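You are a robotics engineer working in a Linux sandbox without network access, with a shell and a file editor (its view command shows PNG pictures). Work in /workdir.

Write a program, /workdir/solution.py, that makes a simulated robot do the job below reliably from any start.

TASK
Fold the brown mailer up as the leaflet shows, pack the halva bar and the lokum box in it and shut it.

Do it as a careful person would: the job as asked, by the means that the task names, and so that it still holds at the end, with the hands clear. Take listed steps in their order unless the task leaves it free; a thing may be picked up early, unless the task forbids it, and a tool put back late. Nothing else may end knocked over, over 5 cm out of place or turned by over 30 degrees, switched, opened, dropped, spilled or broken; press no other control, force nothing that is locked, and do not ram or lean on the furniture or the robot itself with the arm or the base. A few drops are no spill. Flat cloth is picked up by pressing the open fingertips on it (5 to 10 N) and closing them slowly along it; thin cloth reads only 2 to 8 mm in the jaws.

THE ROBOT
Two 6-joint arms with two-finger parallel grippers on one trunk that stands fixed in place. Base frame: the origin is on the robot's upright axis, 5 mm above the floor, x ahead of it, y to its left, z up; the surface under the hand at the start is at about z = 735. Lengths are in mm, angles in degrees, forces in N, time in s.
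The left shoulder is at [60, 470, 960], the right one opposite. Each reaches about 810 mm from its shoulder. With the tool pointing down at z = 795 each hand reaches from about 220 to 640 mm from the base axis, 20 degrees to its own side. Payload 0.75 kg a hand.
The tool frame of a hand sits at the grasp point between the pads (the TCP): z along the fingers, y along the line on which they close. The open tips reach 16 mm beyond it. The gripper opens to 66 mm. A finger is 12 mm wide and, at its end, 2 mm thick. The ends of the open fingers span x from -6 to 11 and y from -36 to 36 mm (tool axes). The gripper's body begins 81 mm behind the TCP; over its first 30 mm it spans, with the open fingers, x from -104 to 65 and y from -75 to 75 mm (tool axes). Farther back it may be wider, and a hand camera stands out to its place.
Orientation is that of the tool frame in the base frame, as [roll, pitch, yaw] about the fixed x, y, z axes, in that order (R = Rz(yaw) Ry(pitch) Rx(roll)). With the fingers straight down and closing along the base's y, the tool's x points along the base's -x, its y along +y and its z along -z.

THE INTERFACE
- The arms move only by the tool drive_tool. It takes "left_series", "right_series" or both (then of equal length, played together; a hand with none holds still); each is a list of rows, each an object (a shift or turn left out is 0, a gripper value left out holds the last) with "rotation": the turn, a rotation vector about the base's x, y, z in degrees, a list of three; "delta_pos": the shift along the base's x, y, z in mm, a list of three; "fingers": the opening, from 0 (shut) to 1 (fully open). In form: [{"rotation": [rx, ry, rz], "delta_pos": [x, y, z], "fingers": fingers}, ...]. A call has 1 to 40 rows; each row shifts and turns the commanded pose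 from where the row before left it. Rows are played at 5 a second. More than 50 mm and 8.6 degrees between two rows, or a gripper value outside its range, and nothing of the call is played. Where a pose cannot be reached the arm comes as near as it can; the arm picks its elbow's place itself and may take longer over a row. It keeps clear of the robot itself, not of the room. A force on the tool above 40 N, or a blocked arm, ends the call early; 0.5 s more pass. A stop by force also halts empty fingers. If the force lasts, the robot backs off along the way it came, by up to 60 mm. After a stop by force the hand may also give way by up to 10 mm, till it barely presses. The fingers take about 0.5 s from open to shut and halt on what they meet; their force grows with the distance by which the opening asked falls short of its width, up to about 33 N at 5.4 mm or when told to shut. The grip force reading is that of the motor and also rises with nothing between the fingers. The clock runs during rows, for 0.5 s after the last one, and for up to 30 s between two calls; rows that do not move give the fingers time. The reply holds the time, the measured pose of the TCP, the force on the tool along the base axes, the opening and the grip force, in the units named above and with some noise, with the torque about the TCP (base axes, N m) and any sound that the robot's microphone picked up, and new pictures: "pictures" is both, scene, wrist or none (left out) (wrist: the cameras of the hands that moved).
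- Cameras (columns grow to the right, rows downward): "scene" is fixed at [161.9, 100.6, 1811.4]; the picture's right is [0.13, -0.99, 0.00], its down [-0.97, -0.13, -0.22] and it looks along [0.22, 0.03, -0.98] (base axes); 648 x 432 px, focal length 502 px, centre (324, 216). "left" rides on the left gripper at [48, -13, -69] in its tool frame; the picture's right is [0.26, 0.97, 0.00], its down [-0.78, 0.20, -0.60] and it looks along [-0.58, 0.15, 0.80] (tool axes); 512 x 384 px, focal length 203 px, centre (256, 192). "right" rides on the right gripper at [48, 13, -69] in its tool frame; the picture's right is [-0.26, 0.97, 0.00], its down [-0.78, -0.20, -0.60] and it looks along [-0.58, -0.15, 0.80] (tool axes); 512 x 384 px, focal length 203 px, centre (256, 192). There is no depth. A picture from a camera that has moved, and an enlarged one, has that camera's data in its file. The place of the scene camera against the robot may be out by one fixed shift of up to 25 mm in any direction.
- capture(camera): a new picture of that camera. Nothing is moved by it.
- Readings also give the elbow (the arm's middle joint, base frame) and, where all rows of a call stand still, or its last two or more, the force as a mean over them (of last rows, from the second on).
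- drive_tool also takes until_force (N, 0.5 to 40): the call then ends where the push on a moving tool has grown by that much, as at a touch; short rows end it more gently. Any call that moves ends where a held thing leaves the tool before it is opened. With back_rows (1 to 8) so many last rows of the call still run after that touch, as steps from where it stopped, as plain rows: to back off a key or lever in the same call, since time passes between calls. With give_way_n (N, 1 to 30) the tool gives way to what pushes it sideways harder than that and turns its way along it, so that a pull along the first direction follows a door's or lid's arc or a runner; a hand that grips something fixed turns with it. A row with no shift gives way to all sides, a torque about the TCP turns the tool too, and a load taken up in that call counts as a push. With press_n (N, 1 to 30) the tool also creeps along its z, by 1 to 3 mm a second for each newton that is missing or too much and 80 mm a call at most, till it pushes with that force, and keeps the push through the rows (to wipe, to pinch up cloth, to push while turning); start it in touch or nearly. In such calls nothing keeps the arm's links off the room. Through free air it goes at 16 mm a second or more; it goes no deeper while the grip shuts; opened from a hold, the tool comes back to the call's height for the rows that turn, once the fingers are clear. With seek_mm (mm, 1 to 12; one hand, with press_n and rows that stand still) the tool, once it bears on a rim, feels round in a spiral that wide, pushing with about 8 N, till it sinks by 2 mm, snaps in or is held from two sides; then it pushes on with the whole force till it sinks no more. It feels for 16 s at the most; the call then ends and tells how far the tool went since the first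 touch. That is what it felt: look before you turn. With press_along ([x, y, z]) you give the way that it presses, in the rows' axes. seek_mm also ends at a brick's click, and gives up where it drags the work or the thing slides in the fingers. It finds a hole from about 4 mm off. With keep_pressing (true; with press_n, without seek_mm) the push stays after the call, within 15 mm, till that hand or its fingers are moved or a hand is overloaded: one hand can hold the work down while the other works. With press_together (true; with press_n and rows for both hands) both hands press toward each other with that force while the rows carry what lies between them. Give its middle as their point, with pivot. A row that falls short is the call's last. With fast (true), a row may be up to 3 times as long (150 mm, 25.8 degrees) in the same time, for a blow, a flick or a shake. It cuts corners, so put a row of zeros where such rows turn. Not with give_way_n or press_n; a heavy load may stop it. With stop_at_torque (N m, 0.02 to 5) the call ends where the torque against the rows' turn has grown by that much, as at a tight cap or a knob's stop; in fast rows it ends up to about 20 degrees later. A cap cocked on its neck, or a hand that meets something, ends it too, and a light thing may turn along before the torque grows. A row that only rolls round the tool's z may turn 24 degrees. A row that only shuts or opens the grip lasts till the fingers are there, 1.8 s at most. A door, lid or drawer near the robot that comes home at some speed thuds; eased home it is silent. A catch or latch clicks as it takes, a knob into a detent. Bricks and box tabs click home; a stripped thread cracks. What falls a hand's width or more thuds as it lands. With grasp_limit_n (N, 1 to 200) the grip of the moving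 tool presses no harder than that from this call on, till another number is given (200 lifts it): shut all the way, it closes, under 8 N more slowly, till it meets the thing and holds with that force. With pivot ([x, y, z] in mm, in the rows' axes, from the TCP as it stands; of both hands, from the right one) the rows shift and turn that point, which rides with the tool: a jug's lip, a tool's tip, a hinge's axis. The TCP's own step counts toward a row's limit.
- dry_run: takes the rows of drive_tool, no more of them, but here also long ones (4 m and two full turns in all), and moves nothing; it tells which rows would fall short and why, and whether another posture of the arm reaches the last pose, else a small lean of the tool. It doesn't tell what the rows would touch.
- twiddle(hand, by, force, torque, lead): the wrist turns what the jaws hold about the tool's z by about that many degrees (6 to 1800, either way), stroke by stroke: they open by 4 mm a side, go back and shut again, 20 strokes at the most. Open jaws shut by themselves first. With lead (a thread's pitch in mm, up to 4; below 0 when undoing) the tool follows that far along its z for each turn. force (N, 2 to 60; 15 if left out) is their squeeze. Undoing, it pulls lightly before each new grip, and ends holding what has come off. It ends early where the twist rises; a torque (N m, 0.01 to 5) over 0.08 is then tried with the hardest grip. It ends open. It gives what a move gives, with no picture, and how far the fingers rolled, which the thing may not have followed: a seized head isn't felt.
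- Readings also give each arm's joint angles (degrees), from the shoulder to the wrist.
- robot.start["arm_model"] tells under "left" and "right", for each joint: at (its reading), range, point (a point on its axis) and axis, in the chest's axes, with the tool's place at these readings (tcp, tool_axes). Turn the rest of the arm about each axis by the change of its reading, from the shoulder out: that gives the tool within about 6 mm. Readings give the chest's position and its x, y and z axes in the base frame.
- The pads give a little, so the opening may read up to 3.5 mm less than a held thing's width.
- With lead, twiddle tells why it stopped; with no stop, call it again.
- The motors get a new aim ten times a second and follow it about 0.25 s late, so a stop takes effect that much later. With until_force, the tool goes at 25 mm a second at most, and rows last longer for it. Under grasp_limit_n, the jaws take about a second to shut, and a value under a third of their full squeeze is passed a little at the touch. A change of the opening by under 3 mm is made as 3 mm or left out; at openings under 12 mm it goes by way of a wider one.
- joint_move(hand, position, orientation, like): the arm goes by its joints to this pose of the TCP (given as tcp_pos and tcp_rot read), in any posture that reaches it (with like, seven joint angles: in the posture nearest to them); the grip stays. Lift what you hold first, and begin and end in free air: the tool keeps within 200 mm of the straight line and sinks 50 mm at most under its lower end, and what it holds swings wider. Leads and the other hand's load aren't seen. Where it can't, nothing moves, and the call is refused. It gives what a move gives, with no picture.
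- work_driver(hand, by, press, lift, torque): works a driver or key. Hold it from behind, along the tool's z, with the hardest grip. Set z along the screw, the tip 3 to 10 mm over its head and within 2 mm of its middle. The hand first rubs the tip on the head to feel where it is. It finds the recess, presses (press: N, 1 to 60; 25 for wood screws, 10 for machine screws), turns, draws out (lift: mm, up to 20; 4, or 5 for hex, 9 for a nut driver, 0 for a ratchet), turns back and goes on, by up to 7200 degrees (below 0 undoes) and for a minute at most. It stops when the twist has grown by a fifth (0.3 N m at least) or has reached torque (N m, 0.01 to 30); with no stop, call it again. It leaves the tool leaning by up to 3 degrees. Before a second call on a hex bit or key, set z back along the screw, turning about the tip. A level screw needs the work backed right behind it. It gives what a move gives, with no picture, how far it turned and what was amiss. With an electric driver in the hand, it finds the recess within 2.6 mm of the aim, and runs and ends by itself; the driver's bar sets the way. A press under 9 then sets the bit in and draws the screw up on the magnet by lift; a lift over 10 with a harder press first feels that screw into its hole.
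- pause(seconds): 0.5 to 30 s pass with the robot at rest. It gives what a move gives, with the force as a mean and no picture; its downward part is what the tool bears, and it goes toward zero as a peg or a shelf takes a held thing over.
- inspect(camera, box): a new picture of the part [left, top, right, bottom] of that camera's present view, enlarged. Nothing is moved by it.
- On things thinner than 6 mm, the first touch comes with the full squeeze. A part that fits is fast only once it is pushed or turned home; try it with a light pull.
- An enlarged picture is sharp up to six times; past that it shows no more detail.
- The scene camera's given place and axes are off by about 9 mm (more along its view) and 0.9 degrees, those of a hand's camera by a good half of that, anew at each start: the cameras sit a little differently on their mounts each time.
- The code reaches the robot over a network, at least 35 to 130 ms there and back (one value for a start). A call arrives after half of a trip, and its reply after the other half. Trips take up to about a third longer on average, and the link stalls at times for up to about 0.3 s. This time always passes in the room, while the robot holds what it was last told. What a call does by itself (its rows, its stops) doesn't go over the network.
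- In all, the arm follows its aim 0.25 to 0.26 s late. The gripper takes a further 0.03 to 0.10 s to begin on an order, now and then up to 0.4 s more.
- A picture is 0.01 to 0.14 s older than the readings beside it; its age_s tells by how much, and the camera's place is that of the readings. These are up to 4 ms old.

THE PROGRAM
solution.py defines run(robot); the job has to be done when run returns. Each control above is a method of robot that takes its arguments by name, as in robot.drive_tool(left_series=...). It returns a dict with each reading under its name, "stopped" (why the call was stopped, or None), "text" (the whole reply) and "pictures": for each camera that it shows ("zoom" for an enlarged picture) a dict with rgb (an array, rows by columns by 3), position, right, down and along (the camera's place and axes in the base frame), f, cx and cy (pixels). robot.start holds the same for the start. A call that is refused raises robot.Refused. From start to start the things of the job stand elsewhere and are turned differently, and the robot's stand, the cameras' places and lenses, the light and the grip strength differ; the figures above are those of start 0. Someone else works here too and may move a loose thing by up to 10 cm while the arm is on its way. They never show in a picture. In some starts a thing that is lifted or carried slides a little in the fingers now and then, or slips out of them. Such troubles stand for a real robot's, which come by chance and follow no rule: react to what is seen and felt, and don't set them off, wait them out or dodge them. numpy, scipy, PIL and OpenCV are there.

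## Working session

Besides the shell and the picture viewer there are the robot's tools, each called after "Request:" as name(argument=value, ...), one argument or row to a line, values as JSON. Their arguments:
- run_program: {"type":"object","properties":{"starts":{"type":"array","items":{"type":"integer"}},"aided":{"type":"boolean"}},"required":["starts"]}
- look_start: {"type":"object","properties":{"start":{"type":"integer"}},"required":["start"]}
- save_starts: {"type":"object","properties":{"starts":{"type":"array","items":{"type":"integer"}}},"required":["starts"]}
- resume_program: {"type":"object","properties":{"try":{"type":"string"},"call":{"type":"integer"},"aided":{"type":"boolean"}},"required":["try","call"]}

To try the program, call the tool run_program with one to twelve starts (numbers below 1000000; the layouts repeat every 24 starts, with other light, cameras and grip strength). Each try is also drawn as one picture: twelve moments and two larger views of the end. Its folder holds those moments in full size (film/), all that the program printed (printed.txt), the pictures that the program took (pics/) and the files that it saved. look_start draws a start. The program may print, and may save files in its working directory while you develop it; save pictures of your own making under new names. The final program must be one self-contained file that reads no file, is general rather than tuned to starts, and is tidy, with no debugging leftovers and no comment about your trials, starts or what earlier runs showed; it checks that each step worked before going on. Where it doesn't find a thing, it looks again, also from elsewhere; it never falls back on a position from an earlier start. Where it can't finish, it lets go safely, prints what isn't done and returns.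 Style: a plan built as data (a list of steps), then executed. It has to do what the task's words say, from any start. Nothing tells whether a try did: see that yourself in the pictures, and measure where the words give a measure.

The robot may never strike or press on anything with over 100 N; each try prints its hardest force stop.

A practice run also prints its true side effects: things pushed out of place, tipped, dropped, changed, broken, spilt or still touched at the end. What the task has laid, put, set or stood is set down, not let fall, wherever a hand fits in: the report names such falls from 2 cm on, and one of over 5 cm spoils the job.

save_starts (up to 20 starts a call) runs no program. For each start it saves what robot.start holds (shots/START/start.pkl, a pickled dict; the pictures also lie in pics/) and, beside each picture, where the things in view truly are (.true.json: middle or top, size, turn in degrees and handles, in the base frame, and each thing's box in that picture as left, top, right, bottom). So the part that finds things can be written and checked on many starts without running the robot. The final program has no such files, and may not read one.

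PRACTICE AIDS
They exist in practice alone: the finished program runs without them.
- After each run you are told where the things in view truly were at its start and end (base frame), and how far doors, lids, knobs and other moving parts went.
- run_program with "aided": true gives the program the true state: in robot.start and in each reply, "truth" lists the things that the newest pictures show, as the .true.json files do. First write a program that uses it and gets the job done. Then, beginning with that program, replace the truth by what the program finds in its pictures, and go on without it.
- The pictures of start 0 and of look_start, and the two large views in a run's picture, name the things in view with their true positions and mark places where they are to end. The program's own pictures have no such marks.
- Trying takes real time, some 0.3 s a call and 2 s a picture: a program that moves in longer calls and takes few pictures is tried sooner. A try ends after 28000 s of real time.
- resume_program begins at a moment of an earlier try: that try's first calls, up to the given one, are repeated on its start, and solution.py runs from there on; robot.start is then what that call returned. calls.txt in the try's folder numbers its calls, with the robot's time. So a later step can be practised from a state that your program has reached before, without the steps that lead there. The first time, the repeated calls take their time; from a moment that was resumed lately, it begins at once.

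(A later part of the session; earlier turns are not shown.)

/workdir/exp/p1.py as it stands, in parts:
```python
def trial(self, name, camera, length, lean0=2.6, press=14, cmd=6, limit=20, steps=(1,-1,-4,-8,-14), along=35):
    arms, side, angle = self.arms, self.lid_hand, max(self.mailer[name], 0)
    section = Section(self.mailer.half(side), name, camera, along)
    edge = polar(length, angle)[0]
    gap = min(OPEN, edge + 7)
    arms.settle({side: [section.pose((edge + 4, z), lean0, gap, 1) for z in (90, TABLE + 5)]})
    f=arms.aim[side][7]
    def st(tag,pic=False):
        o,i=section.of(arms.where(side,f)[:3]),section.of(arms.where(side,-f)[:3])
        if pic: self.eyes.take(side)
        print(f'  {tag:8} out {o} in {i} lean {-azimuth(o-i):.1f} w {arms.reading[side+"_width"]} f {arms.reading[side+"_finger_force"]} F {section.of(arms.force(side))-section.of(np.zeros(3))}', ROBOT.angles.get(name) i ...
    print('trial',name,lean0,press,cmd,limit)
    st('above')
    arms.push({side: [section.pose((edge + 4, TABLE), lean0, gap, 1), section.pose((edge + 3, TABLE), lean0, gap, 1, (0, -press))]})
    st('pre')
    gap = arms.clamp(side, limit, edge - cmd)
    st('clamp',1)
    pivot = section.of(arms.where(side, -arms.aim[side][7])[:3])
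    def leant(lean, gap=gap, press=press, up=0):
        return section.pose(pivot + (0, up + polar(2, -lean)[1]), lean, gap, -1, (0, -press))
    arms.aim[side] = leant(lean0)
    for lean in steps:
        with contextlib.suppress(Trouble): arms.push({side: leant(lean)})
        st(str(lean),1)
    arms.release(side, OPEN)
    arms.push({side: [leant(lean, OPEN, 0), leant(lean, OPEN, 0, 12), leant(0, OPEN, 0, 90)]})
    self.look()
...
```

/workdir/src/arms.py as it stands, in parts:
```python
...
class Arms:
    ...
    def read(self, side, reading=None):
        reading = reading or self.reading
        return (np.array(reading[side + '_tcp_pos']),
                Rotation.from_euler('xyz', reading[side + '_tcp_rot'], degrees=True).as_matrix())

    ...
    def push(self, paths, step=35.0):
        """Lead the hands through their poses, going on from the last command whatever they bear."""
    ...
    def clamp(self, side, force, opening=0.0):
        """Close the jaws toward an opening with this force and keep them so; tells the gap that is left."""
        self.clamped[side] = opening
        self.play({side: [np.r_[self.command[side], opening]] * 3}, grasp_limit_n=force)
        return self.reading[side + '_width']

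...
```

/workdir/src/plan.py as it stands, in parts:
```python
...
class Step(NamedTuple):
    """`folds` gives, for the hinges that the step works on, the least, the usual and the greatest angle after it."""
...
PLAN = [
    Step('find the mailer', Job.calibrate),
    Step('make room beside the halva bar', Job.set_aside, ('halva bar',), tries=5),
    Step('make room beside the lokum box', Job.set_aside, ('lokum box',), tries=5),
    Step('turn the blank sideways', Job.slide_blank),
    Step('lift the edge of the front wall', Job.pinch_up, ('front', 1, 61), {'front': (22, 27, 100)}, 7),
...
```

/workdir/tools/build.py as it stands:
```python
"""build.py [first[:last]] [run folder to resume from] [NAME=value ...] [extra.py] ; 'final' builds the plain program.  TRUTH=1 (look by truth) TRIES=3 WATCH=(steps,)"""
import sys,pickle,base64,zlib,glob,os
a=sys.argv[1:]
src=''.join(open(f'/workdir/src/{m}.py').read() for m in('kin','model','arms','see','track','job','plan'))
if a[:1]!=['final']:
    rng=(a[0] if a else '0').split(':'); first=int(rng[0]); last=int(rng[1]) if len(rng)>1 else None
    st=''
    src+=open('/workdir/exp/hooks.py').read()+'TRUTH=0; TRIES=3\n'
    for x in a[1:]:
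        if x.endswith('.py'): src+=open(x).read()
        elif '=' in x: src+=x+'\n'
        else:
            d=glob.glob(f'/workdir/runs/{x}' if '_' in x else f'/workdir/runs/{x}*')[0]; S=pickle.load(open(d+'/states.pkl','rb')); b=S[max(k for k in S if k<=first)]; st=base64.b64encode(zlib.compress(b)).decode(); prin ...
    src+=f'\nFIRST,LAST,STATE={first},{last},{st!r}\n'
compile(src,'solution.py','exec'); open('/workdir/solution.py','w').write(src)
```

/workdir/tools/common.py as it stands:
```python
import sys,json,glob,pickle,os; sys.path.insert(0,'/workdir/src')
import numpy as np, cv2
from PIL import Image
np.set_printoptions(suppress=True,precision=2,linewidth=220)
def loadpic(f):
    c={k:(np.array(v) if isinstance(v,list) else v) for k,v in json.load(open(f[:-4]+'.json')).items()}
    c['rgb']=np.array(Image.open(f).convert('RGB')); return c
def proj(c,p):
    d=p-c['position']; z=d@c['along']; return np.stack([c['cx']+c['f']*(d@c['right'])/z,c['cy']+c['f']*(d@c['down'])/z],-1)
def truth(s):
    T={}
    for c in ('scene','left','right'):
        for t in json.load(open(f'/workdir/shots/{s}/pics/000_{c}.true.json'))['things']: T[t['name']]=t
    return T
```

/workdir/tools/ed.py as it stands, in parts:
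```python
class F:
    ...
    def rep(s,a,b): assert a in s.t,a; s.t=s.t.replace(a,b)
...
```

```bash
cd /workdir && cat $(ls -d runs/* | tail -1)/out.txt | cut -c1-160
```

```text
== 4 x (call 111, 206.7 s)
trial front 2.6 14 6 20
  above    out [65.7  4.1] in [0.2 6.9] lean 2.5 w 65.6 f 0.0 F [-3.5  3.4] 
  pre      out [65.8 -1.8] in [0.3 0.8] lean 2.3 w 65.6 f 0.1 F [ 5.8 12.7] 
  clamp    out [60.7 -1.6] in [3.3 0.9] lean 2.5 w 57.5 f 7.8 F [ 0.  14.7] 0.1
  1        out [60.8 -0.2] in [3.3 0.8] lean 1.0 w 57.5 f 9.1 F [ 3.4 12.4] 1.5
  -1       out [60.7  1.4] in [3.2 0.7] lean -0.7 w 57.5 f 9.0 F [ 7.  11.7] 3.2
  -4       out [60.6  4.6] in [3.2 0.9] lean -3.6 w 57.5 f 8.9 F [ 7.3 11. ] 6.0
  -8       out [59.9  9.2] in [2.9 1.4] lean -7.8 w 57.5 f 9.1 F [ 7.2 11.5] 10.3
  -14      out [56.4 14.1] in [3.5 1.2] lean -13.8 w 54.4 f 0.2 F [ 5.9 10.6] 0.0
133  T  [353  62 732 -18]  
       halva bar [488 400 740   0   0]
       lokum box [ 531 -327  740    1    0]
trial front 4.5 14 6 20
  above    out [65.7  5.2] in [ 0.3 10.8] lean 4.9 w 65.6 f 0.0 F [-9.   2.8] 
  pre      out [66.8 -1.7] in [1.4 3.4] lean 4.5 w 65.6 f 0.2 F [ 5.4 12.5] 
  clamp    out [63.8 -2. ] in [8.5 1.8] lean 4.0 w 55.4 f 2.4 F [0.5 9.4] 0.0
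  1        out [64.3 -0.5] in [9.6 1.1] lean 1.6 w 54.7 f 0.6 F [7. 9.] 0.0
  -1       out [63.9  1.5] in [9.5 0.9] lean -0.5 w 54.4 f 0.1 F [8.8 9.1] 0.0
  -4       out [63.8  4.3] in [9.5 1.1] lean -3.4 w 54.4 f 0.1 F [7.  9.1] 0.0
  -8       out [63.4  7.8] in [9.4 0.9] lean -7.3 w 54.4 f 0.1 F [7.3 9.2] 0.0
  -14      out [62.2 13.9] in [9.6 1.2] lean -13.5 w 54.1 f 0.1 F [5.3 9.4] 0.0
154  T  [353  65 732 -18]  
trial flap 2.6 14 6 20
  above    out [58.7  3. ] in [-4.1  5.8] lean 2.6 w 62.9 f 0.1 F [1.1 3. ] 
  pre      out [58.3 -2.7] in [-4.8  0.3] lean 2.7 w 63.2 f 0.1 F [ 0.7 16.5] 
  clamp    out [54.9 -2.5] in [1.3 0.1] lean 2.8 w 53.7 f 15.9 F [ 3. 16.] 0.3
  1        out [55.  -0.8] in [1.3 0.4] lean 1.3 w 53.7 f 15.1 F [ 2.6 16.2] 1.8
  -1       out [54.8  1.1] in [1.1 0.3] lean -0.8 w 53.7 f 14.9 F [ 3.  14.5] 3.9
  -4       out [54.6  4. ] in [3.  0.5] lean -3.9 w 51.7 f 8.8 F [ 2.3 16.3] 7.1
  -8       out [54.1  7.6] in [2.8 0.7] lean -7.7 w 51.7 f 9.4 F [ 3.8 17.5] 11.0
  -14      out [52.9 13.3] in [2.6 1.1] lean -13.7 w 51.7 f 8.6 F [ 2.4 16.8] 16.8
175  T  [353  62 732 -18]  
178  T  [353  62 732 -18]  
end 178 290.3
```

```bash
cd /workdir && python3 - <<'EOF'
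s=open('exp/p1.py').read()
s=s[:s.index('def exp')]
s=s.replace("along=35):","along=35, twist=0, tilt=0):").replace("name, camera, along)\n","name, camera, along, tilt)\n    _p=section.pose\n    section.pose=lambda *a: _p(*a)+np.eye(11)[5]*twist\n")
open('exp/p1.py','w').write(s)
EOF
cat > exp/p2.py <<'EOF'
def exp(job):
    S=(0,-5,-8,-10,-12,-14,-17)
    for kw in (dict(press=22,cmd=8),dict(twist=10),dict(length=50,along=0,lean0=3)):
        trial(job,'front',1,**{'length':61,**kw},steps=S)
        if job.mailer['front']>1.5: break
PLAN[4]=Step('x',exp)
EOF
python3 tools/build.py 4:5 084_start7 TRUTH=1 exp/p1.py exp/p2.py
```

```text
resume 084_start7 call 110
```

Request:
resume_program(
  try="084_start7",
  call=110,
  aided=true,
)

```text
start 7: the program ran to its end; ended at 321 s after 87 calls; force stops 0; side effects: none; picture: runs/086_start7/film.png
truly, at the start (base frame, mm): brown mailer middle [323.0, 25.0, 732.0], turned -66.0 degrees; halva bar middle [430.0, 289.0, 740.0], turned 66.0 degrees; brown mailer inside top [326.0, 27.0, 734.0], turned -66.0 degrees; lokum box middle [589.0, -190.0, 740.0], turned -105.0 degrees; brown mailer right wall top middle [389.0, -123.0, 732.0], turned to 0.0 degrees (shut 90.0, open 0.0); brown mailer right inner wall middle [403.0, -154.0, 732.0], turned to 0.0 degrees (shut 90.0, open 0.0); brown mailer right outer wall middle [376.0, -93.0, 732.0], turned to -0.0 degrees (shut 90.0, open 0.0); brown mailer right back ear middle [453.0, -49.0, 732.0], turned to 0.0 degrees (shut 90.0, open 0.0); brown mailer right front ear middle [292.0, -121.0, 732.0], turned to -0.0 degrees (shut 90.0, open 0.0); brown mailer right lid wing middle [530.0, -2.0, 732.0], turned to 0.0 degrees (shut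 90.0, open 0.0); brown mailer back wall middle [405.0, 62.0, 732.0], turned to -0.0 degrees (shut 90.0, open 0.0); brown mailer front wall middle [241.0, -11.0, 732.0], turned to 0.0 degrees (shut 90.0, open 0.0); brown mailer left back ear middle [354.0, 172.0, 732.0], turned to 0.0 degrees (shut 90.0, open 0.0); brown mailer left lid wing middle [441.0, 198.0, 732.0], turned to 0.0 degrees (shut 90.0, open 0.0); brown mailer lid middle [485.0, 98.0, 732.0], turned to -0.0 degrees (shut 90.0, open 0.0); brown mailer left wall top middle [256.0, 174.0, 732.0], turned to 0.0 degrees (shut 90.0, open 0.0)
truly, at the end (base frame, mm): brown mailer middle [346.0, 91.0, 732.0], turned -23.0 degrees; halva bar middle [488.0, 400.0, 740.0], turned 0.0 degrees; brown mailer inside top [347.0, 94.0, 734.0], turned -23.0 degrees; lokum box middle [531.0, -327.0, 740.0], turned 1.0 degrees; brown mailer left lid wing middle [315.0, 298.0, 732.0], turned to 0.0 degrees (shut 90.0, open 0.0); brown mailer right front ear middle [423.0, -38.0, 736.0], turned to 0.1 degrees (shut 90.0, open 0.0); brown mailer tuck flap middle [448.0, 331.0, 732.0], turned to 0.0 degrees (shut 90.0, open 0.0); brown mailer front wall middle [311.0, 9.0, 737.0], turned to 8.4 degrees (shut 90.0, open 0.0); brown mailer lid middle [415.0, 254.0, 732.0], turned to -0.0 degrees (shut 90.0, open 0.0); brown mailer left back ear middle [269.0, 219.0, 732.0], turned to 0.0 degrees (shut 90.0, open 0.0); brown mailer right outer wall middle [465.0, 40.0, 732.0], turned to 0.0 degrees (shut 90.0, open 0.0); brown mailer right wall top middle [496.0, 27.0, 732.0], turned to 0.0 degrees (shut 90.0, open 0.0); brown mailer back wall middle [381.0, 173.0, 732.0], turned to -0.0 degrees (shut 90.0, open 0.0);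 brown mailer left front ear middle [200.0, 57.0, 736.0], turned to 0.0 degrees (shut 90.0, open 0.0); brown mailer right inner wall middle [526.0, 14.0, 732.0], turned to 0.0 degrees (shut 90.0, open 0.0); brown mailer right lid wing middle [516.0, 212.0, 732.0], turned to 0.0 degrees (shut 90.0, open 0.0)
truly, parts that move: brown mailer right wall top turns from 90 (shut) to 0 (open) degrees: 0 at the start, 0 to 0 on the way, 0 at the end; brown mailer right inner wall turns from 90 (shut) to 0 (open) degrees: 0 at the start, 0 to 0 on the way, 0 at the end; brown mailer right outer wall turns from 90 (shut) to 0 (open) degrees: -0 at the start, -0 to 0.1 on the way, 0 at the end; brown mailer right back ear turns from 90 (shut) to 0 (open) degrees: 0 at the start, 0 to 0 on the way, 0 at the end; brown mailer right front ear turns from 90 (shut) to 0 (open) degrees: -0 at the start, -0 to 0.1 on the way, 0.1 at the end; brown mailer right lid wing turns from 90 (shut) to 0 (open) degrees: 0 at the start, 0 to 0 on the way, 0 at the end; brown mailer back wall turns from 90 (shut) to 0 (open) degrees: -0 at the start, -0.1 to -0 on the way, -0 at the end; brown mailer front wall turns from 90 (shut) to 0 (open) degrees: 0 at the start, 0 to 24.9 on the way, 8.4 at the end
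FAILED 4 x
```

```bash
cd /workdir && cat $(ls -d runs/* | tail -1)/out.txt | cut -c1-160
```

```text
== 4 x (call 111, 206.7 s)
trial front 2.6 22 8 20
  above    out [63.1  2.5] in [-2.4  5.9] lean 3.0 w 65.6 f 0.2 F [-7.5  3. ] 
  pre      out [64.7 -2.3] in [-0.6  0.9] lean 2.8 w 65.3 f 0.1 F [ 5.6 23.4] 
  clamp    out [61.8 -1.9] in [4.  0.8] lean 2.7 w 57.8 f 15.6 F [ 2.7 21.3] 0.0
  0        out [61.7  0.5] in [3.9 1. ] lean 0.4 w 57.8 f 15.3 F [ 5.7 19.2] 2.2
  -5       out [61.8  5.6] in [4.2 1. ] lean -4.5 w 57.8 f 15.4 F [ 6.5 19.5] 7.1
  -8       out [61.   8.8] in [3.7 1.3] lean -7.4 w 57.8 f 15.0 F [ 6.4 18.4] 10.0
  -10      out [60.8 10.6] in [3.8 1.2] lean -9.4 w 57.8 f 15.0 F [ 4.  17.5] 11.9
  -12      out [60.4 12.6] in [3.7 1.1] lean -11.4 w 57.8 f 15.1 F [ 6.5 18.2] 13.8
  -14      out [59.9 14.6] in [3.6 1.3] lean -13.2 w 57.8 f 16.0 F [ 5.6 18.5] 15.6
  -17      out [58.8 17.8] in [3.4 1.4] lean -16.4 w 57.8 f 15.4 F [ 5.7 18.5] 18.7
   ! 133 left hand out of reach, approached as far as the arm can: row 1 (row 1: the arm can't take that pose from this posture; short by 0.0 mm and 4.0 degree
x: an arm could not reach its pose
140  T  [350  73 732 -20]  front=3
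       halva bar [488 400 740   0   0]
       lokum box [ 531 -327  740    1    0]
trial front 2.6 22 8 20
  above    out [64.   1.1] in [-1.9  4.1] lean 2.7 w 66.0 f 0.2 F [ 9.8 -4.9] 
  pre      out [63.4 -2. ] in [-2.6  1. ] lean 2.6 w 66.0 f 0.0 F [ 0.6 22.1] 
  clamp    out [60.8 -2. ] in [2.7 0.7] lean 2.6 w 58.1 f 16.3 F [-0.4 19.5] 3.2
  0        out [61.   0.8] in [2.9 0.6] lean -0.2 w 58.1 f 15.5 F [ 6.9 16.7] 6.0
  -5       out [60.7  5.6] in [2.8 0.8] lean -4.7 w 58.1 f 15.6 F [ 7.  15.5] 10.5
  -8       out [60.1  9.1] in [2.6 1. ] lean -8.0 w 58.1 f 15.3 F [ 5.3 18.2] 13.6
  -10      out [59.8 11. ] in [2.6 1. ] lean -9.9 w 58.1 f 15.3 F [ 5.1 16.7] 15.6
  -12      out [59.5 12.7] in [2.6 0.9] lean -11.7 w 58.1 f 15.4 F [ 5.  16.4] 17.4
  -14      out [58.9 15.2] in [2.5 1.2] lean -13.9 w 58.1 f 15.2 F [ 5.2 16.5] 19.4
  -17      out [58. 18.] in [2.3 1.5] lean -16.6 w 58.1 f 18.8 F [ 6.4 15.9] 22.1
   ! 162 left hand out of reach, approached as far as the arm can: row 1 (row 1: the arm can't take that pose from this posture; short by 0.0 mm and 3.0 degree
x: an arm could not reach its pose
169  T  [348  83 732 -21]  front=6
trial front 2.6 22 8 20
  above    out [66.7  3.8] in [0.8 6.9] lean 2.6 w 66.0 f 0.1 F [-8.3  3. ] 
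  pre      out [67.6 -1.9] in [1.7 1. ] lean 2.5 w 66.0 f 0.1 F [ 5.2 21.4] 
  clamp    out [61.5 -1.9] in [3.8 0.9] lean 2.8 w 57.8 f 16.0 F [ 1.9 20.6] 5.8
  0        out [61.4  0.7] in [3.9 0.9] lean 0.2 w 57.5 f 16.0 F [ 5.  18.1] 8.4
  -5       out [61.3  6.3] in [4.  1.3] lean -5.0 w 57.5 f 16.0 F [ 6.1 17.2] 13.4
  -8       out [60.8  9. ] in [3.9 1.2] lean -7.8 w 57.5 f 15.9 F [ 5.2 17.3] 16.3
  -10      out [60.6 10.8] in [3.9 1.2] lean -9.5 w 57.5 f 14.8 F [ 5.3 16.9] 18.0
  -12      out [60. 13.] in [3.6 1.5] lean -11.5 w 57.5 f 15.6 F [ 4.8 17.7] 19.9
  -14      out [59.4 15.1] in [3.5 1.7] lean -13.5 w 57.5 f 14.6 F [ 4.1 16.4] 21.9
  -17      out [58.7 18. ] in [3.6 1.6] lean -16.6 w 57.5 f 15.5 F [ 5.4 17.9] 24.9
   ! 190 left hand out of reach, approached as far as the arm can: row 1 (row 1: the arm can't take that pose from this posture; short by 0.0 mm and 4.0 degree
x: an arm could not reach its pose
197  T  [346  91 732 -23]  front=8
FAILED 4 x
end 197 320.1
```

```bash
cd /workdir && cat tools/fake.py | head -70; cat tools/ed.py; grep -m1 "out of reach" runs/086_start7/calls.txt | cut -c1-400
```

```text
"""fake.py "<code>" : runs job steps against a fake robot, checking clearances and joint limits along the paths (Q=1: only limits)"""
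from geo import *
import sys,builtins,io
for m_ in('track','job','plan'): exec(open(f'/workdir/src/{m_}.py').read())
Q=0
class FA:
    def __init__(s): s.aim={h:OWN[h].pose((330,-300,900),(0,-10),240,OPEN) for h in SIDE}; s.reading={'left_width':8,'right_width':8}; s.clamped={}; s.clicks=0
    def move(s,paths,*a):
        paths={h:np.atleast_2d(p) for h,p in paths.items()}
        for i in range(max(map(len,paths.values()))):
            for h,p in paths.items(): s.aim[h]=p[min(i,len(p)-1)].copy()
            for h in paths:
                o=io.StringIO()
                with contextlib.redirect_stdout(o): check(h,s.aim[h],job.mailer,s.aim[OTHER[h]],near=6,tag=str(job.mailer.from_base(s.aim[h][:3]).round().astype(int)))
                t=o.getvalue()
                if not Q or 'LIMIT' in t or 'OTHER' in t or '/table' in t or stretch(h,s.aim[h])>575: print(t[:150].rstrip())
    settle=push=move
    def where(s,h,f=0): return s.aim[h]
    def clamp(s,h,f,o=0): s.clamped[h]=0; return 45
    def grip_card(s,h,l=1): s.clamped[h]=0
    def release(s,h,g): s.clamped.pop(h,None)
    def wait(s,t): pass
job=Job.__new__(Job); job.arms=FA(); job.grip=None; job.sweets={}; job.lid_hand='right'
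def look(self,e=()): self.mailer.angles.update(e); self.stand_back()
Job.look=look
E0={f'{h} {w}':90 for h in SIDE for w in('front ear','back ear','outer','top','inner')}
job.mailer=Mailer((350,0,743,-90),{'front':86,'back':86,**E0})
def steps(*ks):
    for k in ks: s=PLAN[k]; print('==',k,s.name); s.action(job,*s.arguments); job.look({n:v[1] for n,v in s.folds.items()})
exec(sys.argv[1])
class F:
    def __init__(s,n): s.p='/workdir/'+(n if '/' in n else f'src/{n}.py'); s.t=open(s.p).read()
    def __enter__(s): return s
    def __exit__(s,e,*a):
        if e is None: open(s.p,'w').write(s.t)
    def rep(s,a,b): assert a in s.t,a; s.t=s.t.replace(a,b)
    def cut(s,a,b,new): i=s.t.index(a); k=s.t.index(b,i+1) if b else len(s.t); s.t=s.t[:i]+new+s.t[k:]
```

```bash
cd /workdir && cat tools/geo.py | tail -32; cd tools; python3 fake.py "job.mailer=Mailer((350,-60,743,-162)); steps(4,5)"
```

```text
    t,R=tool_frame(pose); return {k:v@R.T+t for k,v in parts(side,pose[6]).items()}
GRID={}
for n,(_,_,_,o) in PANELS.items():
    o=np.array(o,np.float32); g=[(x,y,0) for x in np.arange(o[:,0].min(),o[:,0].max(),4) for y in np.arange(o[:,1].min(),o[:,1].max(),4) if cv2.pointPolygonTest(o,(float(x),float(y)),False)>=0]
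    for a,b in zip(o,np.roll(o,-1,0)): g+=[(*p,0) for p in np.linspace(a,b,2+int(np.linalg.norm(b-a)/2))]
    GRID[n]=np.array(g)
LIM=np.array([[-175,175],[-104,70],[2,178],[-175,175],[-105,126],[-175,175]])
LIKE={h:np.radians([40,20,100,0,50,30]) for h in SIDE}
def check(side,pose,m,other=None,near=5,tag=''):
    q=inverse(side,*tool_frame(pose),LIKE[side]); q=q if q[4]>0 else np.r_[q[:3],q[3]-np.copysign(np.pi,q[3]),-q[4],q[5]-np.copysign(np.pi,q[5])]; out=[]; H=hulls(side,pose); Rs,ts=m.frames()
    for k,v in H.items():
        eq=ConvexHull(v).equations
        if v[:,2].min()-m.place[2]<near+2 and k[0]!='f': out.append(f'{k}/table {v[:,2].min()-m.place[2]-1.5:.0f}')
        for n,R,t in zip(PANELS,Rs,ts):
            d=((GRID[n]@R.T+t)@eq[:,:3].T+eq[:,3]).max(1).min()-1.5
            if d<near: out.append(f'{k}/{n} {d:.0f}')
        if other is not None:
            for k2,v2 in hulls(OTHER[side],other).items():
                e2=ConvexHull(v2).equations; d=max((v2@eq[:,:3].T+eq[:,3]).min(0).max(),(v@e2[:,:3].T+e2[:,3]).min(0).max())
                if d<25: out.append(f'{k}/OTHER {k2} {d:.0f}')
    d=np.degrees(q); t,R=tool_frame(pose); bad=(d<LIM[:,0]+6)|(d>LIM[:,1]-6); bad[4]|=abs(d[4])<12
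    print(tag,side[0],'q',d.round().astype(int).tolist(),'LIMIT' if bad.any() else '',f'str{stretch(side,pose):.0f} minX{min(v[:,0].min() for v in H.values()):.0f}','; '.join(out))
def run_state(run):
    d=glob.glob(f'/workdir/runs/{run}*')[0]; S=pickle.load(open(d+'/states.pkl','rb')); return d,pickle.loads(S[max(S)])
if __name__=='__main__':
    d,st=run_state('025'); r=pickle.load(open(d+'/log.pkl','rb'))[-1][2]
    class Rb: start=r
    arms=Arms(Rb); arms.zero=st['arms']['zero']; E=Eyes.__new__(Eyes); E.arms=arms; E.error=st['error']
    v=View('scene',loadpic(d+'/pics/134_zoom.png'),r); E.given=(v.position,v.axes); E.locate(v)
    img=cv2.resize((255*(v.rgb/255.)**.6).astype(np.uint8),None,fx=3,fy=3,interpolation=cv2.INTER_CUBIC)
    for k,p in hulls('left',arms.where('left')).items(): cv2.polylines(img,[cv2.convexHull((v.project(p)*3+1).astype(np.int32))],True,(255,0,0),1)
    Image.fromarray(img[150:850,400:1300]).save('view/a.png')
== 4 lift the edge of the front wall
[  35 -124   90] r q [65, 46, 59, -2, 77, 48]  str553 minX219
[  35 -124    4] r q [65, 53, 63, -2, 66, 48]  str546 minX219 f+/front 2; f-/floor 5; f-/front 5
[  35 -124   -2] r q [65, 53, 63, -2, 66, 48]  str546 minX219 f+/front 3; f-/floor -0; f-/front -0
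[  35 -123   -2] r q [65, 53, 63, -2, 66, 48]  str545 minX219 f+/front 2; f-/floor 0; f-/front 0
[  35 -123   -2] r q [69, 63, 43, -1, 74, 51]  str583 minX203 f-/front -2
[  35 -123   -1] r q [68, 61, 47, 1, 71, 50]  str577 minX204 f-/front -2
[  35 -123   -1] r q [67, 57, 55, 4, 63, 47]  str562 minX207 f-/front -2
[  35 -123   -1] r q [63, 50, 72, 20, 46, 33]  str524 minX214 f-/front -3
[  35 -123    0] r q [53, 48, 93, 90, 42, -39]  str458 minX232 f-/front -3
[  35 -123    0] r q [59, 46, 84, 48, 36, 4]  str489 minX222 f-/front -3
[  35 -123    0] r q [61, 47, 78, 36, 39, 18]  str506 minX216 f-/front -3
[  35 -123   11] r q [64, 49, 69, 19, 49, 35]  str531 minX211
[  35 -123   88] r q [69, 59, 34, 0, 87, 51]  str594 minX201
[ -43 -181  184] l q [39, 6, 113, 40, 44, -61]  str383 minX258
[115 304 184] r q [-8, -7, 129, 38, 68, -100]  str314 minX258
[ -43 -181  184] l q [39, 6, 113, 40, 44, -61]  str383 minX258
[115 304 184] r q [-8, -7, 129, 38, 68, -100]  str314 minX258
== 5 lift the edge of the flap
[ 35 294  90] r q [22, 15, 113, 3, 52, 2]  str382 minX331
[ 35 294   4] r q [22, 27, 116, 4, 38, 1]  str372 minX331 f+/lid 5; f+/flap 5; f-/flap 2
[ 35 294  -2] r q [22, 27, 116, 4, 37, 1]  str372 minX331 f+/lid -0; f+/flap 1; f-/flap 3
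[ 35 293  -2] r q [22, 27, 116, 4, 37, 1]  str372 minX331 f+/lid -0; f+/flap 2; f-/flap 2
[ 35 293  -2] r q [15, 28, 116, 2, 37, -4]  str371 minX347 f+/flap -2
[ 35 293  -1] r q [16, 27, 116, -2, 37, 0]  str371 minX346 f+/flap -2
[ 35 293  -1] r q [19, 27, 116, -10, 37, 9]  str371 minX342 f+/flap -2
[ 35 293  -1] r q [27, 29, 115, -29, 44, 32]  str375 minX334 f+/flap -3
[ 35 293   0] r q [43, 43, 105, -51, 73, 59]  str415 minX316 f+/flap -3
[ 35 293   0] r q [35, 33, 112, -42, 55, 48]  str388 minX326 f+/flap -3
[ 35 293   0] r q [31, 30, 113, -39, 51, 42]  str381 minX331 f+/flap -3
[ 35 293  11] r q [26, 26, 115, -29, 45, 29]  str374 minX337
[ 35 293  88] r q [14, 15, 113, 0, 52, -4]  str382 minX349
[115 304 184] r q [-8, -7, 129, 38, 68, -100]  str314 minX258
[115 304 184] r q [-8, -7, 129, 38, 68, -100]  str314 minX258
```

```bash
cd /workdir && grep -n -B6 -A4 "! 133" runs/086_start7/moves.txt | cut -c1-200; grep -E "^ *(12[89]|13[0-4]|2[0-4])\b" runs/086_start7/calls.txt | cut -c1-300
```

```text
20-127 l [-35.1 -62.7   1.1] e[-0.1  0.3 -0.1] F[ 4.7 -6.5 18.2] w57.8
21-  -12      out [60.4 12.6] in [3.7 1.1] lean -11.4 w 57.8 f 15.1 F [ 6.5 18.2] 13.8
22-129 l [-34.8 -62.6   1.3] e[0.2 0.4 0. ] F[ 4.5 -5.6 18.5] w57.8
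23-  -14      out [59.9 14.6] in [3.6 1.3] lean -13.2 w 57.8 f 16.0 F [ 5.6 18.5] 15.6
24-131 l [-35.2 -62.4   1.4] e[-0.2  0.7  0. ] F[ 5.5 -5.7 18.5] w57.8
25-  -17      out [58.8 17.8] in [3.4 1.4] lean -16.4 w 57.8 f 15.4 F [ 5.7 18.5] 18.7
26:   ! 133 left hand out of reach, approached as far as the arm can: row 1 (row 1: the arm can't take that pose from this posture; short by 0.0 mm and 4.0 degree
27-x: an arm could not reach its pose
28-134 l [-35.8 -91.3  10.8] e[0. 0. 0.] F[-0.9  0.2  2.4] w65.6
29-135 r [  44.1 -185.3  182.9] e[0. 0. 0.] F[ 4.2  8.2 -1.2] w66.0
30-136 l [-50.  -46.2  70.1] e[-14.6  16.5 -36.5] F[ 8.5 -6.8 -5.8] w66.0
20 35.9 s drive_tool
21 38.4 s drive_tool
22 38.5 s capture
23 42.8 s drive_tool
24 42.9 s capture
128 230.9 s capture
129 232.4 s drive_tool
130 232.5 s capture
131 233.9 s drive_tool
132 234.1 s capture
133 235.9 s drive_tool
134 237.4 s drive_tool
```

```bash
cd /workdir && PYTHONPATH=tools python3 - <<'EOF'
from ed import F
with F('job') as f:
    f.rep("2.6, gap, 1, (0, -14))]})\n        gap = arms.clamp(side, 20, edge - 6)","2.6, gap, 1, (0, -22))]})\n        gap = arms.clamp(side, 20, edge - 8)")
    f.rep("def leant(lean, gap=gap, press=14, up=0)","def leant(lean, gap=gap, press=22, up=0)")
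    f.rep("""[leant(lean) for lean in (1, -1, -6, -20, angle - 55)]})
            arms.push({side: leant(angle - 35)})""","""[*map(leant, (1, -1, -6, -20)), leant(angle - 55, press=15)]})
            arms.push({side: leant(angle - 35, press=10)})""")
EOF
python3 tools/build.py 4:6 084_start7 TRUTH=1
```

```text
resume 084_start7 call 110
```

Request:
resume_program(
  try="084_start7",
  call=110,
  aided=true,
)

```text
start 7: the program ran to its end; ended at 294 s after 39 calls; force stops 0; side effects: none; picture: runs/087_start7/film.png
truly, at the start (base frame, mm): brown mailer middle [323.0, 25.0, 732.0], turned -66.0 degrees; halva bar middle [430.0, 289.0, 740.0], turned 66.0 degrees; brown mailer inside top [326.0, 27.0, 734.0], turned -66.0 degrees; lokum box middle [589.0, -190.0, 740.0], turned -105.0 degrees; brown mailer right wall top middle [389.0, -123.0, 732.0], turned to 0.0 degrees (shut 90.0, open 0.0); brown mailer right inner wall middle [403.0, -154.0, 732.0], turned to 0.0 degrees (shut 90.0, open 0.0); brown mailer right outer wall middle [376.0, -93.0, 732.0], turned to -0.0 degrees (shut 90.0, open 0.0); brown mailer right back ear middle [453.0, -49.0, 732.0], turned to 0.0 degrees (shut 90.0, open 0.0); brown mailer right front ear middle [292.0, -121.0, 732.0], turned to -0.0 degrees (shut 90.0, open 0.0); brown mailer right lid wing middle [530.0, -2.0, 732.0], turned to 0.0 degrees (shut 90.0, open 0.0); brown mailer back wall middle [405.0, 62.0, 732.0], turned to -0.0 degrees (shut 90.0, open 0.0); brown mailer front wall middle [241.0, -11.0, 732.0], turned to 0.0 degrees (shut 90.0, open 0.0); brown mailer left back ear middle [354.0, 172.0, 732.0], turned to 0.0 degrees (shut 90.0, open 0.0); brown mailer left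 lid wing middle [441.0, 198.0, 732.0], turned to 0.0 degrees (shut 90.0, open 0.0); brown mailer lid middle [485.0, 98.0, 732.0], turned to -0.0 degrees (shut 90.0, open 0.0); brown mailer left wall top middle [256.0, 174.0, 732.0], turned to 0.0 degrees (shut 90.0, open 0.0)
truly, at the end (base frame, mm): brown mailer middle [354.0, 60.0, 732.0], turned -18.0 degrees; halva bar middle [488.0, 400.0, 740.0], turned 0.0 degrees; brown mailer inside top [355.0, 64.0, 734.0], turned -18.0 degrees; lokum box middle [531.0, -327.0, 740.0], turned 1.0 degrees; brown mailer front wall middle [327.0, -22.0, 745.0], turned to 25.0 degrees (shut 90.0, open 0.0); brown mailer right front ear middle [442.0, -59.0, 745.0], turned to 0.0 degrees (shut 90.0, open 0.0); brown mailer tuck flap middle [435.0, 306.0, 744.0], turned to 25.7 degrees (shut 90.0, open 0.0); brown mailer left lid wing middle [306.0, 264.0, 732.0], turned to 0.1 degrees (shut 90.0, open 0.0); brown mailer lid middle [409.0, 229.0, 732.0], turned to -0.0 degrees (shut 90.0, open 0.0); brown mailer left front ear middle [212.0, 17.0, 745.0], turned to 0.0 degrees (shut 90.0, open 0.0); brown mailer right outer wall middle [476.0, 20.0, 732.0], turned to 0.0 degrees (shut 90.0, open 0.0); brown mailer right wall top middle [509.0, 9.0, 732.0], turned to 0.0 degrees (shut 90.0, open 0.0); brown mailer left back ear middle [266.0, 182.0, 732.0], turned to 0.0 degrees (shut 90.0, open 0.0); brown mailer right inner wall middle [540.0, -1.0, 732.0], turned to 0.0 degrees (shut 90.0, open 0.0); brown mailer back wall middle [382.0, 145.0, 732.0], turned to -0.0 degrees (shut 90.0, open 0.0); brown mailer left outer wall middle [231.0, 101.0, 732.0], turned to 0.0 degrees (shut 90.0, open 0.0)
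truly, parts that move: brown mailer right wall top turns from 90 (shut) to 0 (open) degrees: 0 at the start, 0 to 0 on the way, 0 at the end; brown mailer right inner wall turns from 90 (shut) to 0 (open) degrees: 0 at the start, 0 to 0 on the way, 0 at the end; brown mailer right outer wall turns from 90 (shut) to 0 (open) degrees: -0 at the start, -0 to 0.1 on the way, 0 at the end; brown mailer right back ear turns from 90 (shut) to 0 (open) degrees: 0 at the start, 0 to 0 on the way, 0 at the end; brown mailer right front ear turns from 90 (shut) to 0 (open) degrees: -0 at the start, -0 to -0 on the way, 0 at the end; brown mailer right lid wing turns from 90 (shut) to 0 (open) degrees: 0 at the start, 0 to 0 on the way, 0 at the end; brown mailer back wall turns from 90 (shut) to 0 (open) degrees: -0 at the start, -0.1 to -0 on the way, -0 at the end; brown mailer front wall turns from 90 (shut) to 0 (open) degrees: 0 at the start, 0 to 55.5 on the way, 25 at the end
```

```bash
cd /workdir && cat $(ls -d runs/* | tail -1)/moves.txt | cut -c1-160 | head -40; grep -A40 "== 12" runs/084_start12/out.txt | cut -c1-170;  awk '/== 13/{p=1} p' runs/084_start12/moves.txt | head -48 | cut -c1-150
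```

```text
== 4 lift the edge of the front wall (call 111, 206.7 s)
112 l [ -38.1 -122.9   17.5] e[-3.1  1.1  0. ] F[-3.8  5.6  2.9] w65.6
113 l [ -33.9 -127.4    7.1] e[ 1.1 -3.4  3.6] F[-5.6  5.3  2.7] w65.6
114 l [ -33.4 -122.8    3.2] e[ 1.6  1.2 -0.3] F[-4.2  2.5  1.7] w65.6
115 l [ -33.7 -122.2   -2.2] e[ 1.3  0.8 -0.7] F[-1.9 -0.9 24.2] w65.6
116 clamp left (20, np.float64(53.0)) 58.1 15.2
117 l [-33.1 -61.5   1.9] e[ 1.9  0.2 -0.2] F[ 1.5 -1.8 19.4] w51.0
118 l [-33.2 -61.9   1.4] e[ 1.8 -0.2 -0.2] F[-1.3  2.2  7.4] w52.4
120 l [-35.6 -58.   86.2] e[-0.6  3.7 -4.2] F[-9.2 10.7  0.9] w66.0
121 l [-112.8  302.6  183.5] e[-0.2 -0.5  0. ] F[-5.2 -3.1  0.3] w66.0
121
122
124  T  [353  63 732 -18]  front=3
       halva bar [488 400 740   0   0]
       lokum box [ 531 -327  740    1    0]
125 l [ -37.5 -124.7   16.9] e[-2.5 -0.7 -0.6] F[-4.4  5.6  3.9] w66.0
126 l [ -33.6 -122.     2.7] e[ 1.4  1.9 -0.8] F[-8.7  9.   3. ] w66.0
127 l [ -32.3 -123.9   -1.8] e[ 2.7 -1.  -0.3] F[-3.4  2.4 19.9] w66.0
128 clamp left (20, np.float64(52.90488661510084)) 58.1 16.2
129 l [-31.6 -61.3   3.3] e[3.4 0.8 1. ] F[-0.8  1.2 20.2] w56.8
130 l [-32.6 -64.5   5. ] e[ 2.4 -2.5  3.2] F[-6.3  3.6  7. ] w53.4
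132 l [-31.1 -61.4  91.4] e[3.9 0.6 0.6] F[-9.1  9.8  0. ] w66.0
133 l [-113.1  300.7  182.6] e[-1.1 -0.5 -0.9] F[-5.4 -3.7 -0.3] w66.0
133
134
136  T  [353  62 732 -18]  front=25
== 5 lift the edge of the flap (call 136, 264.3 s)
137 l [-33.2 293.6  19. ] e[1.8 0.1 1.5] F[ 1.5 -0.3  3.4] w62.9
138 l [-37.5 292.7   2.4] e[-2.5 -0.8 -1.1] F[-4.6  0.6  3.6] w62.9
139 l [-34.4 292.8   2.1] e[ 0.6 -0.7 -1.4] F[ 0.3 -1.2 -0.7] w62.9
140 l [-35.8 293.1  -2.9] e[-0.8  0.6 -1.4] F[-3.1  1.  21.8] w62.9
141 clamp left (20, np.float64(47.0)) 58.1 16.9
142 l [-34.5 235.9   2.8] e[0.5 3.5 1.2] F[-5.8  5.2 17. ] w50.7
143 l [-35.1 238.9   3.6] e[-0.1  6.4  2.6] F[ 3.3 -1.6  4.8] w48.6
145 l [-36.4 234.1  87.7] e[-1.4  1.6 -2.2] F[ 1.7 -2.2 -5.1] w65.6
146 l [-111.1  302.7  186.4] e[1.2 0.6 2.9] F[ 5.3  2.5 -0.9] w65.6
146
147
149  T  [354  60 732 -18]  flap=26
end 149 293.9
== 12 fold up the left outer wall (call 280, 626.0 s)
296  T  [361 -32 748 -91]  LOu=42
== 13 lock the left inner wall (call 296, 664.8 s)
303  T  [364 -33 749 -91]  front=87 back=83
335  T  [313 -15 804 -77] tilt71 front=85 LbEa=83 LOu=52 LTo=37 LIn=67 ROu=35
lock the left inner wall: the jaws have not got the card
348  T  [313 -15 804 -77] tilt71 
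FAILED 13 lock the left inner wall
end 348 754.2
== 13 lock the left inner wall (call 296, 664.8 s)
297 r [95.2 34.6 51.7] e[-1.2  1.5  4.9] F[ 5.4 -6.   2.9] w30.2
298 r [95.8 37.7 33. ] e[-0.6  0.6 -0.4] F[ 4.9 -6.1  1.9] w30.2
299 clamp right (33,) 1.7 32.6
300 r [96.4 31.8 24.5] e[-0.   3.5 -1.1] F[-6.   7.9  8.6] w1.9
300
300
301
303  T  [364 -33 749 -91]  front=87 back=83
304 l [-224.6   -1.3   64.5] e[0.  1.7 0.5] F[-0.7  1.2  4. ] w0.0
305 l [-223.4   -3.4   50.5] e[-0.2 -0.4  0.5] F[0.3 2.2 3.3] w0.0
306 l [-148.3   -4.5   88.3] e[-0.1 -1.5 -1.7] F[-7.6 -4.8  2. ] w14.4
307 l [-70.5  -5.2  89.7] e[-2.3 -2.2 -3.3] F[-9.7 -5.4  2.5] w58.0
308 r [96.2 24.4 19.3] e[ 0.8  1.7 -2.9] F[-4.7  6.3 12. ] w1.7
309 l [-55.9  -2.8  66.5] e[-3.7  0.2 -2.5] F[-8.4 -3.1  5.1] w54.7
310 l [-56.6  -3.9  25.5] e[-0.4 -0.9  0.5] F[-7.4 -4.   4.5] w45.0
311 l [-69.4  -5.1  13.9] e[ 2.8 -2.1  1.9] F[1.3 0.3 4.1] w27.9
312 clamp left (33,) 8.2 33.4
313 l [-88.1  -4.5  13.5] e[ 1.1 -1.5 -3.5] F[12.8  6.5 -8.9] w8.2
314 l [-90.5  -6.4  10.9] e[-1.3 -3.4 -4.1] F[ 4.   2.5 15.8] w8.2
316 l [-89.8  -8.5  23.4] e[-1.6 -5.5 -4.6] F[ 1.4 -0.6 -0.7] w13.5
317 clamp left (33,) 8.4 22.0
318 l [-93.3  -5.3  21.9] e[-4.1 -2.3 -0.1] F[-3.4 -1.2  3.7] w8.4
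319 l [-93.9  -4.6  18.7] e[-4.7 -1.6 -1.3] F[-6.1 -2.5 27.4] w8.4
321 l [-90.7  -7.2  23.5] e[-2.5 -4.2 -4.5] F[ 7.7  3.5 -6. ] w12.3
322 clamp left (33,) 8.4 32.9
323 l [-93.8  -5.9  20.6] e[-4.6 -2.9 -1.4] F[-2.5 -2.7  3.4] w8.4
324 l [-94.5  -5.9  16.9] e[-5.3 -2.9 -3.1] F[-5.5 -3.1 22.5] w8.2
326 l [-90.5  -7.3  23.3] e[-2.3 -4.3 -4.7] F[ 7.1  3.7 -6.7] w13.1
328 l [-82.9  -5.5  29.2] e[ 0.3 -2.5 -0.8] F[ 8.   3.4 -5.9] w24.1
329 r [94.  19.1 18.9] e[-1.4 -3.6 -3.3] F[-1.7  0.8  0.5] w1.7
331 l [-84.8 -34.  140. ] e[-1.6 -1.  -5. ] F[ 0.3  0.6 -4.9] w24.3 r [ 97.6  -7.  130.7] e[ 2.2  0.3 -6.5] F[ 0.2  0.7 -4.9] w29.8
332 l [-254.2  -34.8  189. ] e[-0.3 -0.6  5.5] F[ 4.1  7.2 -0.4] w64.0 r [255.7 -28.6 184.8] e[-0.3 -1.3  1.3] F[-2.3  4.4  0.4] w63.8
332
333
335  T  [313 -15 804 -77] tilt71 front=85 LbEa=83 LOu=52 LTo=37 LIn=67 ROu=35
336 r [-36.4 -65.6  54.9] e[-1.4 -2.1  3.1] F[ 1.4 -1.8  3.5] w34.8
337 r [-34.6 -59.4  37.4] e[ 0.4  2.8 -0.4] F[-1.8  1.5  3.3] w28.9
338 r [-33.9 -60.7  37.3] e[ 1.1  1.5 -0.6] F[-2.4  2.1  0.2] w28.9
339 clamp right (33,) 0.0 25.7
lock the left inner wall: the jaws have not got the card
340 l [-225.8   73.3  189. ] e[0. 0. 0.] F[ 4.8  5.4 -1.2] w64.0
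341 r [-32.1 -62.6  36.6] e[0. 0. 0.] F[ 4.5 -3.4  1.5] w0.0
343 l [-280.9   84.3  269.2] e[ 0.2 -0.8 -2.3] F[ 1.5  0.5 -3.3] w64.0
344 r [-16.  -68.8 131.2] e[-0.1  1.4 -3.8] F[-2.   2.4 -3. ] w19.9
345 l [-217.2   73.7  183.3] e[ 0.3  1.7 -0.2] F[-0.1 -0.1  3.7] w64.0 r [276.6 -47.3 186.8] e[-2.3 -2.5  3.3] F[-1.5  1.9  0.2] w64.0
345
346
```

```bash
cd /workdir && PYTHONPATH=tools python3 - <<'EOF'
from ed import F
with F('job') as f:
    f.rep("arms.clamp(side, 20, edge - 8)","arms.clamp(side, 26, edge - 6.5)")
EOF
for s in 2 3 9 18 29 34 47; do echo $s $(awk '/== 13/{p=1} /== 15/{p=0} p' runs/084_start$s/moves.txt | grep -E "clamp|click|==" | sed -E 's/.*clamp (.)[a-z]* \(33,\) ([0-9.]+).*/\1\2/; s/.*heard: //; s/== ([0-9]+).*/|/'); done
python3 tools/build.py 13:14 084_start12 TRUTH=1 TRIES=1 "WATCH=(13,)"
```

```text
2 | r2.1 l8.0 l8.4 click, click l8.4 | l8.4 r24.5 click, click r8.4 r8.4
3 | r2.2 l25.0 click, click l8.5 l8.5 | l8.5 r25.0 click, click r8.6 r8.6
9 | r1.9 l8.4 l8.4 click, click l8.4 | l8.4 r8.4 r8.4 click, click r8.4
18 | r2.2 l24.2 click, click l8.5 l8.5 | l8.5 r24.2 click, click r8.6 r8.6
29 | r1.8 l8.1 l8.3 click, click l8.3 | l8.3 r23.7 click, click r8.3 r8.5
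34 | r1.9 l24.5 l8.4 l8.4 | l8.4 r24.2 click, click r8.4 click, click r8.4
47 | r1.9 l22.4 click, click l8.4 l8.4 | l8.4 r22.7 click, click r8.4 r8.4
resume 084_start12 call 296
```

Request:
resume_program(
  try="084_start12",
  call=296,
  aided=true,
)

```text
start 12: the program ran to its end; ended at 731 s after 69 calls; force stops 0; side effects: none; picture: runs/088_start12/film.png
truly, at the start (base frame, mm): brown mailer middle [337.0, -137.0, 748.0], turned -96.0 degrees; halva bar middle [476.0, 238.0, 756.0], turned 90.0 degrees; brown mailer inside top [341.0, -138.0, 750.0], turned -96.0 degrees; lokum box middle [354.0, -462.0, 756.0], turned 130.0 degrees; brown mailer left wall top middle [354.0, 25.0, 748.0], turned to 0.0 degrees (shut 90.0, open 0.0); brown mailer left outer wall middle [350.0, -9.0, 748.0], turned to -0.0 degrees (shut 90.0, open 0.0); brown mailer left inner wall middle [357.0, 58.0, 748.0], turned to 0.0 degrees (shut 90.0, open 0.0); brown mailer right back ear middle [412.0, -267.0, 748.0], turned to 0.0 degrees (shut 90.0, open 0.0); brown mailer left front ear middle [262.0, -8.0, 748.0], turned to -0.0 degrees (shut 90.0, open 0.0); brown mailer right wall top middle [320.0, -299.0, 748.0], turned to 0.0 degrees (shut 90.0, open 0.0); brown mailer left back ear middle [437.0, -26.0, 748.0], turned to 0.0 degrees (shut 90.0, open 0.0); brown mailer right outer wall middle [324.0, -266.0, 748.0], turned to -0.0 degrees (shut 90.0, open 0.0); brown mailer right inner wall middle [317.0, -332.0, 748.0], turned to 0.0 degrees (shut 90.0, open 0.0); brown mailer right lid wing middle [503.0, -265.0, 748.0], turned to 0.0 degrees (shut 90.0, open 0.0); brown mailer right front ear middle [237.0, -249.0, 748.0],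 turned to -0.0 degrees (shut 90.0, open 0.0); brown mailer back wall middle [426.0, -146.0, 748.0], turned to -0.0 degrees (shut 90.0, open 0.0)
truly, at the end (base frame, mm): brown mailer middle [314.0, -13.0, 804.0], turned -76.0 degrees; halva bar middle [466.0, 310.0, 756.0], turned 0.0 degrees; brown mailer inside top [317.0, -13.0, 801.0], turned -76.0 degrees; lokum box middle [349.0, -503.0, 756.0], turned 10.0 degrees; brown mailer left wall top middle [328.0, 130.0, 821.0], turned to 37.2 degrees (shut 90.0, open 0.0); brown mailer left inner wall middle [348.0, 107.0, 826.0], turned to 67.8 degrees (shut 90.0, open 0.0); brown mailer left front ear middle [307.0, 85.0, 848.0], turned to 86.8 degrees (shut 90.0, open 0.0); brown mailer left outer wall middle [307.0, 106.0, 812.0], turned to 52.2 degrees (shut 90.0, open 0.0); brown mailer right inner wall middle [410.0, -171.0, 824.0], turned to 1.1 degrees (shut 90.0, open 0.0); brown mailer right wall top middle [385.0, -151.0, 817.0], turned to 1.0 degrees (shut 90.0, open 0.0); brown mailer right front ear middle [355.0, -103.0, 848.0], turned to 85.8 degrees (shut 90.0, open 0.0); brown mailer right outer wall middle [361.0, -129.0, 810.0], turned to 35.7 degrees (shut 90.0, open 0.0); brown mailer left back ear middle [338.0, 93.0, 775.0], turned to 84.8 degrees (shut 90.0, open 0.0); brown mailer left lid wing middle [422.0, 127.0, 750.0], turned to 1.0 degrees (shut 90.0, open 0.0); brown mailer front wall middle [321.0, -11.0, 872.0], turned to 84.9 degrees (shut 90.0, open 0.0); brown mailer right back ear middle [385.0, -95.0, 775.0], turned to 86.8 degrees (shut 90.0, open 0.0)
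truly, parts that move: brown mailer left wall top turns from 90 (shut) to 0 (open) degrees: 0 at the start, 0 to 67.3 on the way, 37.2 at the end; brown mailer left outer wall turns from 90 (shut) to 0 (open) degrees: -0 at the start, -0 to 90.4 on the way, 52.2 at the end; brown mailer left inner wall turns from 90 (shut) to 0 (open) degrees: 0 at the start, 0 to 115.8 on the way, 67.8 at the end; brown mailer right back ear turns from 90 (shut) to 0 (open) degrees: 0 at the start, 0 to 147.7 on the way, 86.8 at the end; brown mailer left front ear turns from 90 (shut) to 0 (open) degrees: -0 at the start, -21.4 to 145.9 on the way, 86.8 at the end; brown mailer right wall top turns from 90 (shut) to 0 (open) degrees: 0 at the start, -0.4 to 8.3 on the way, 1 at the end; brown mailer left back ear turns from 90 (shut) to 0 (open) degrees: 0 at the start, 0 to 143.1 on the way, 84.8 at the end; brown mailer right outer wall turns from 90 (shut) to 0 (open) degrees: -0 at the start, -0 to 89.9 on the way, 35.7 at the end
FAILED 13 lock the left inner wall
```

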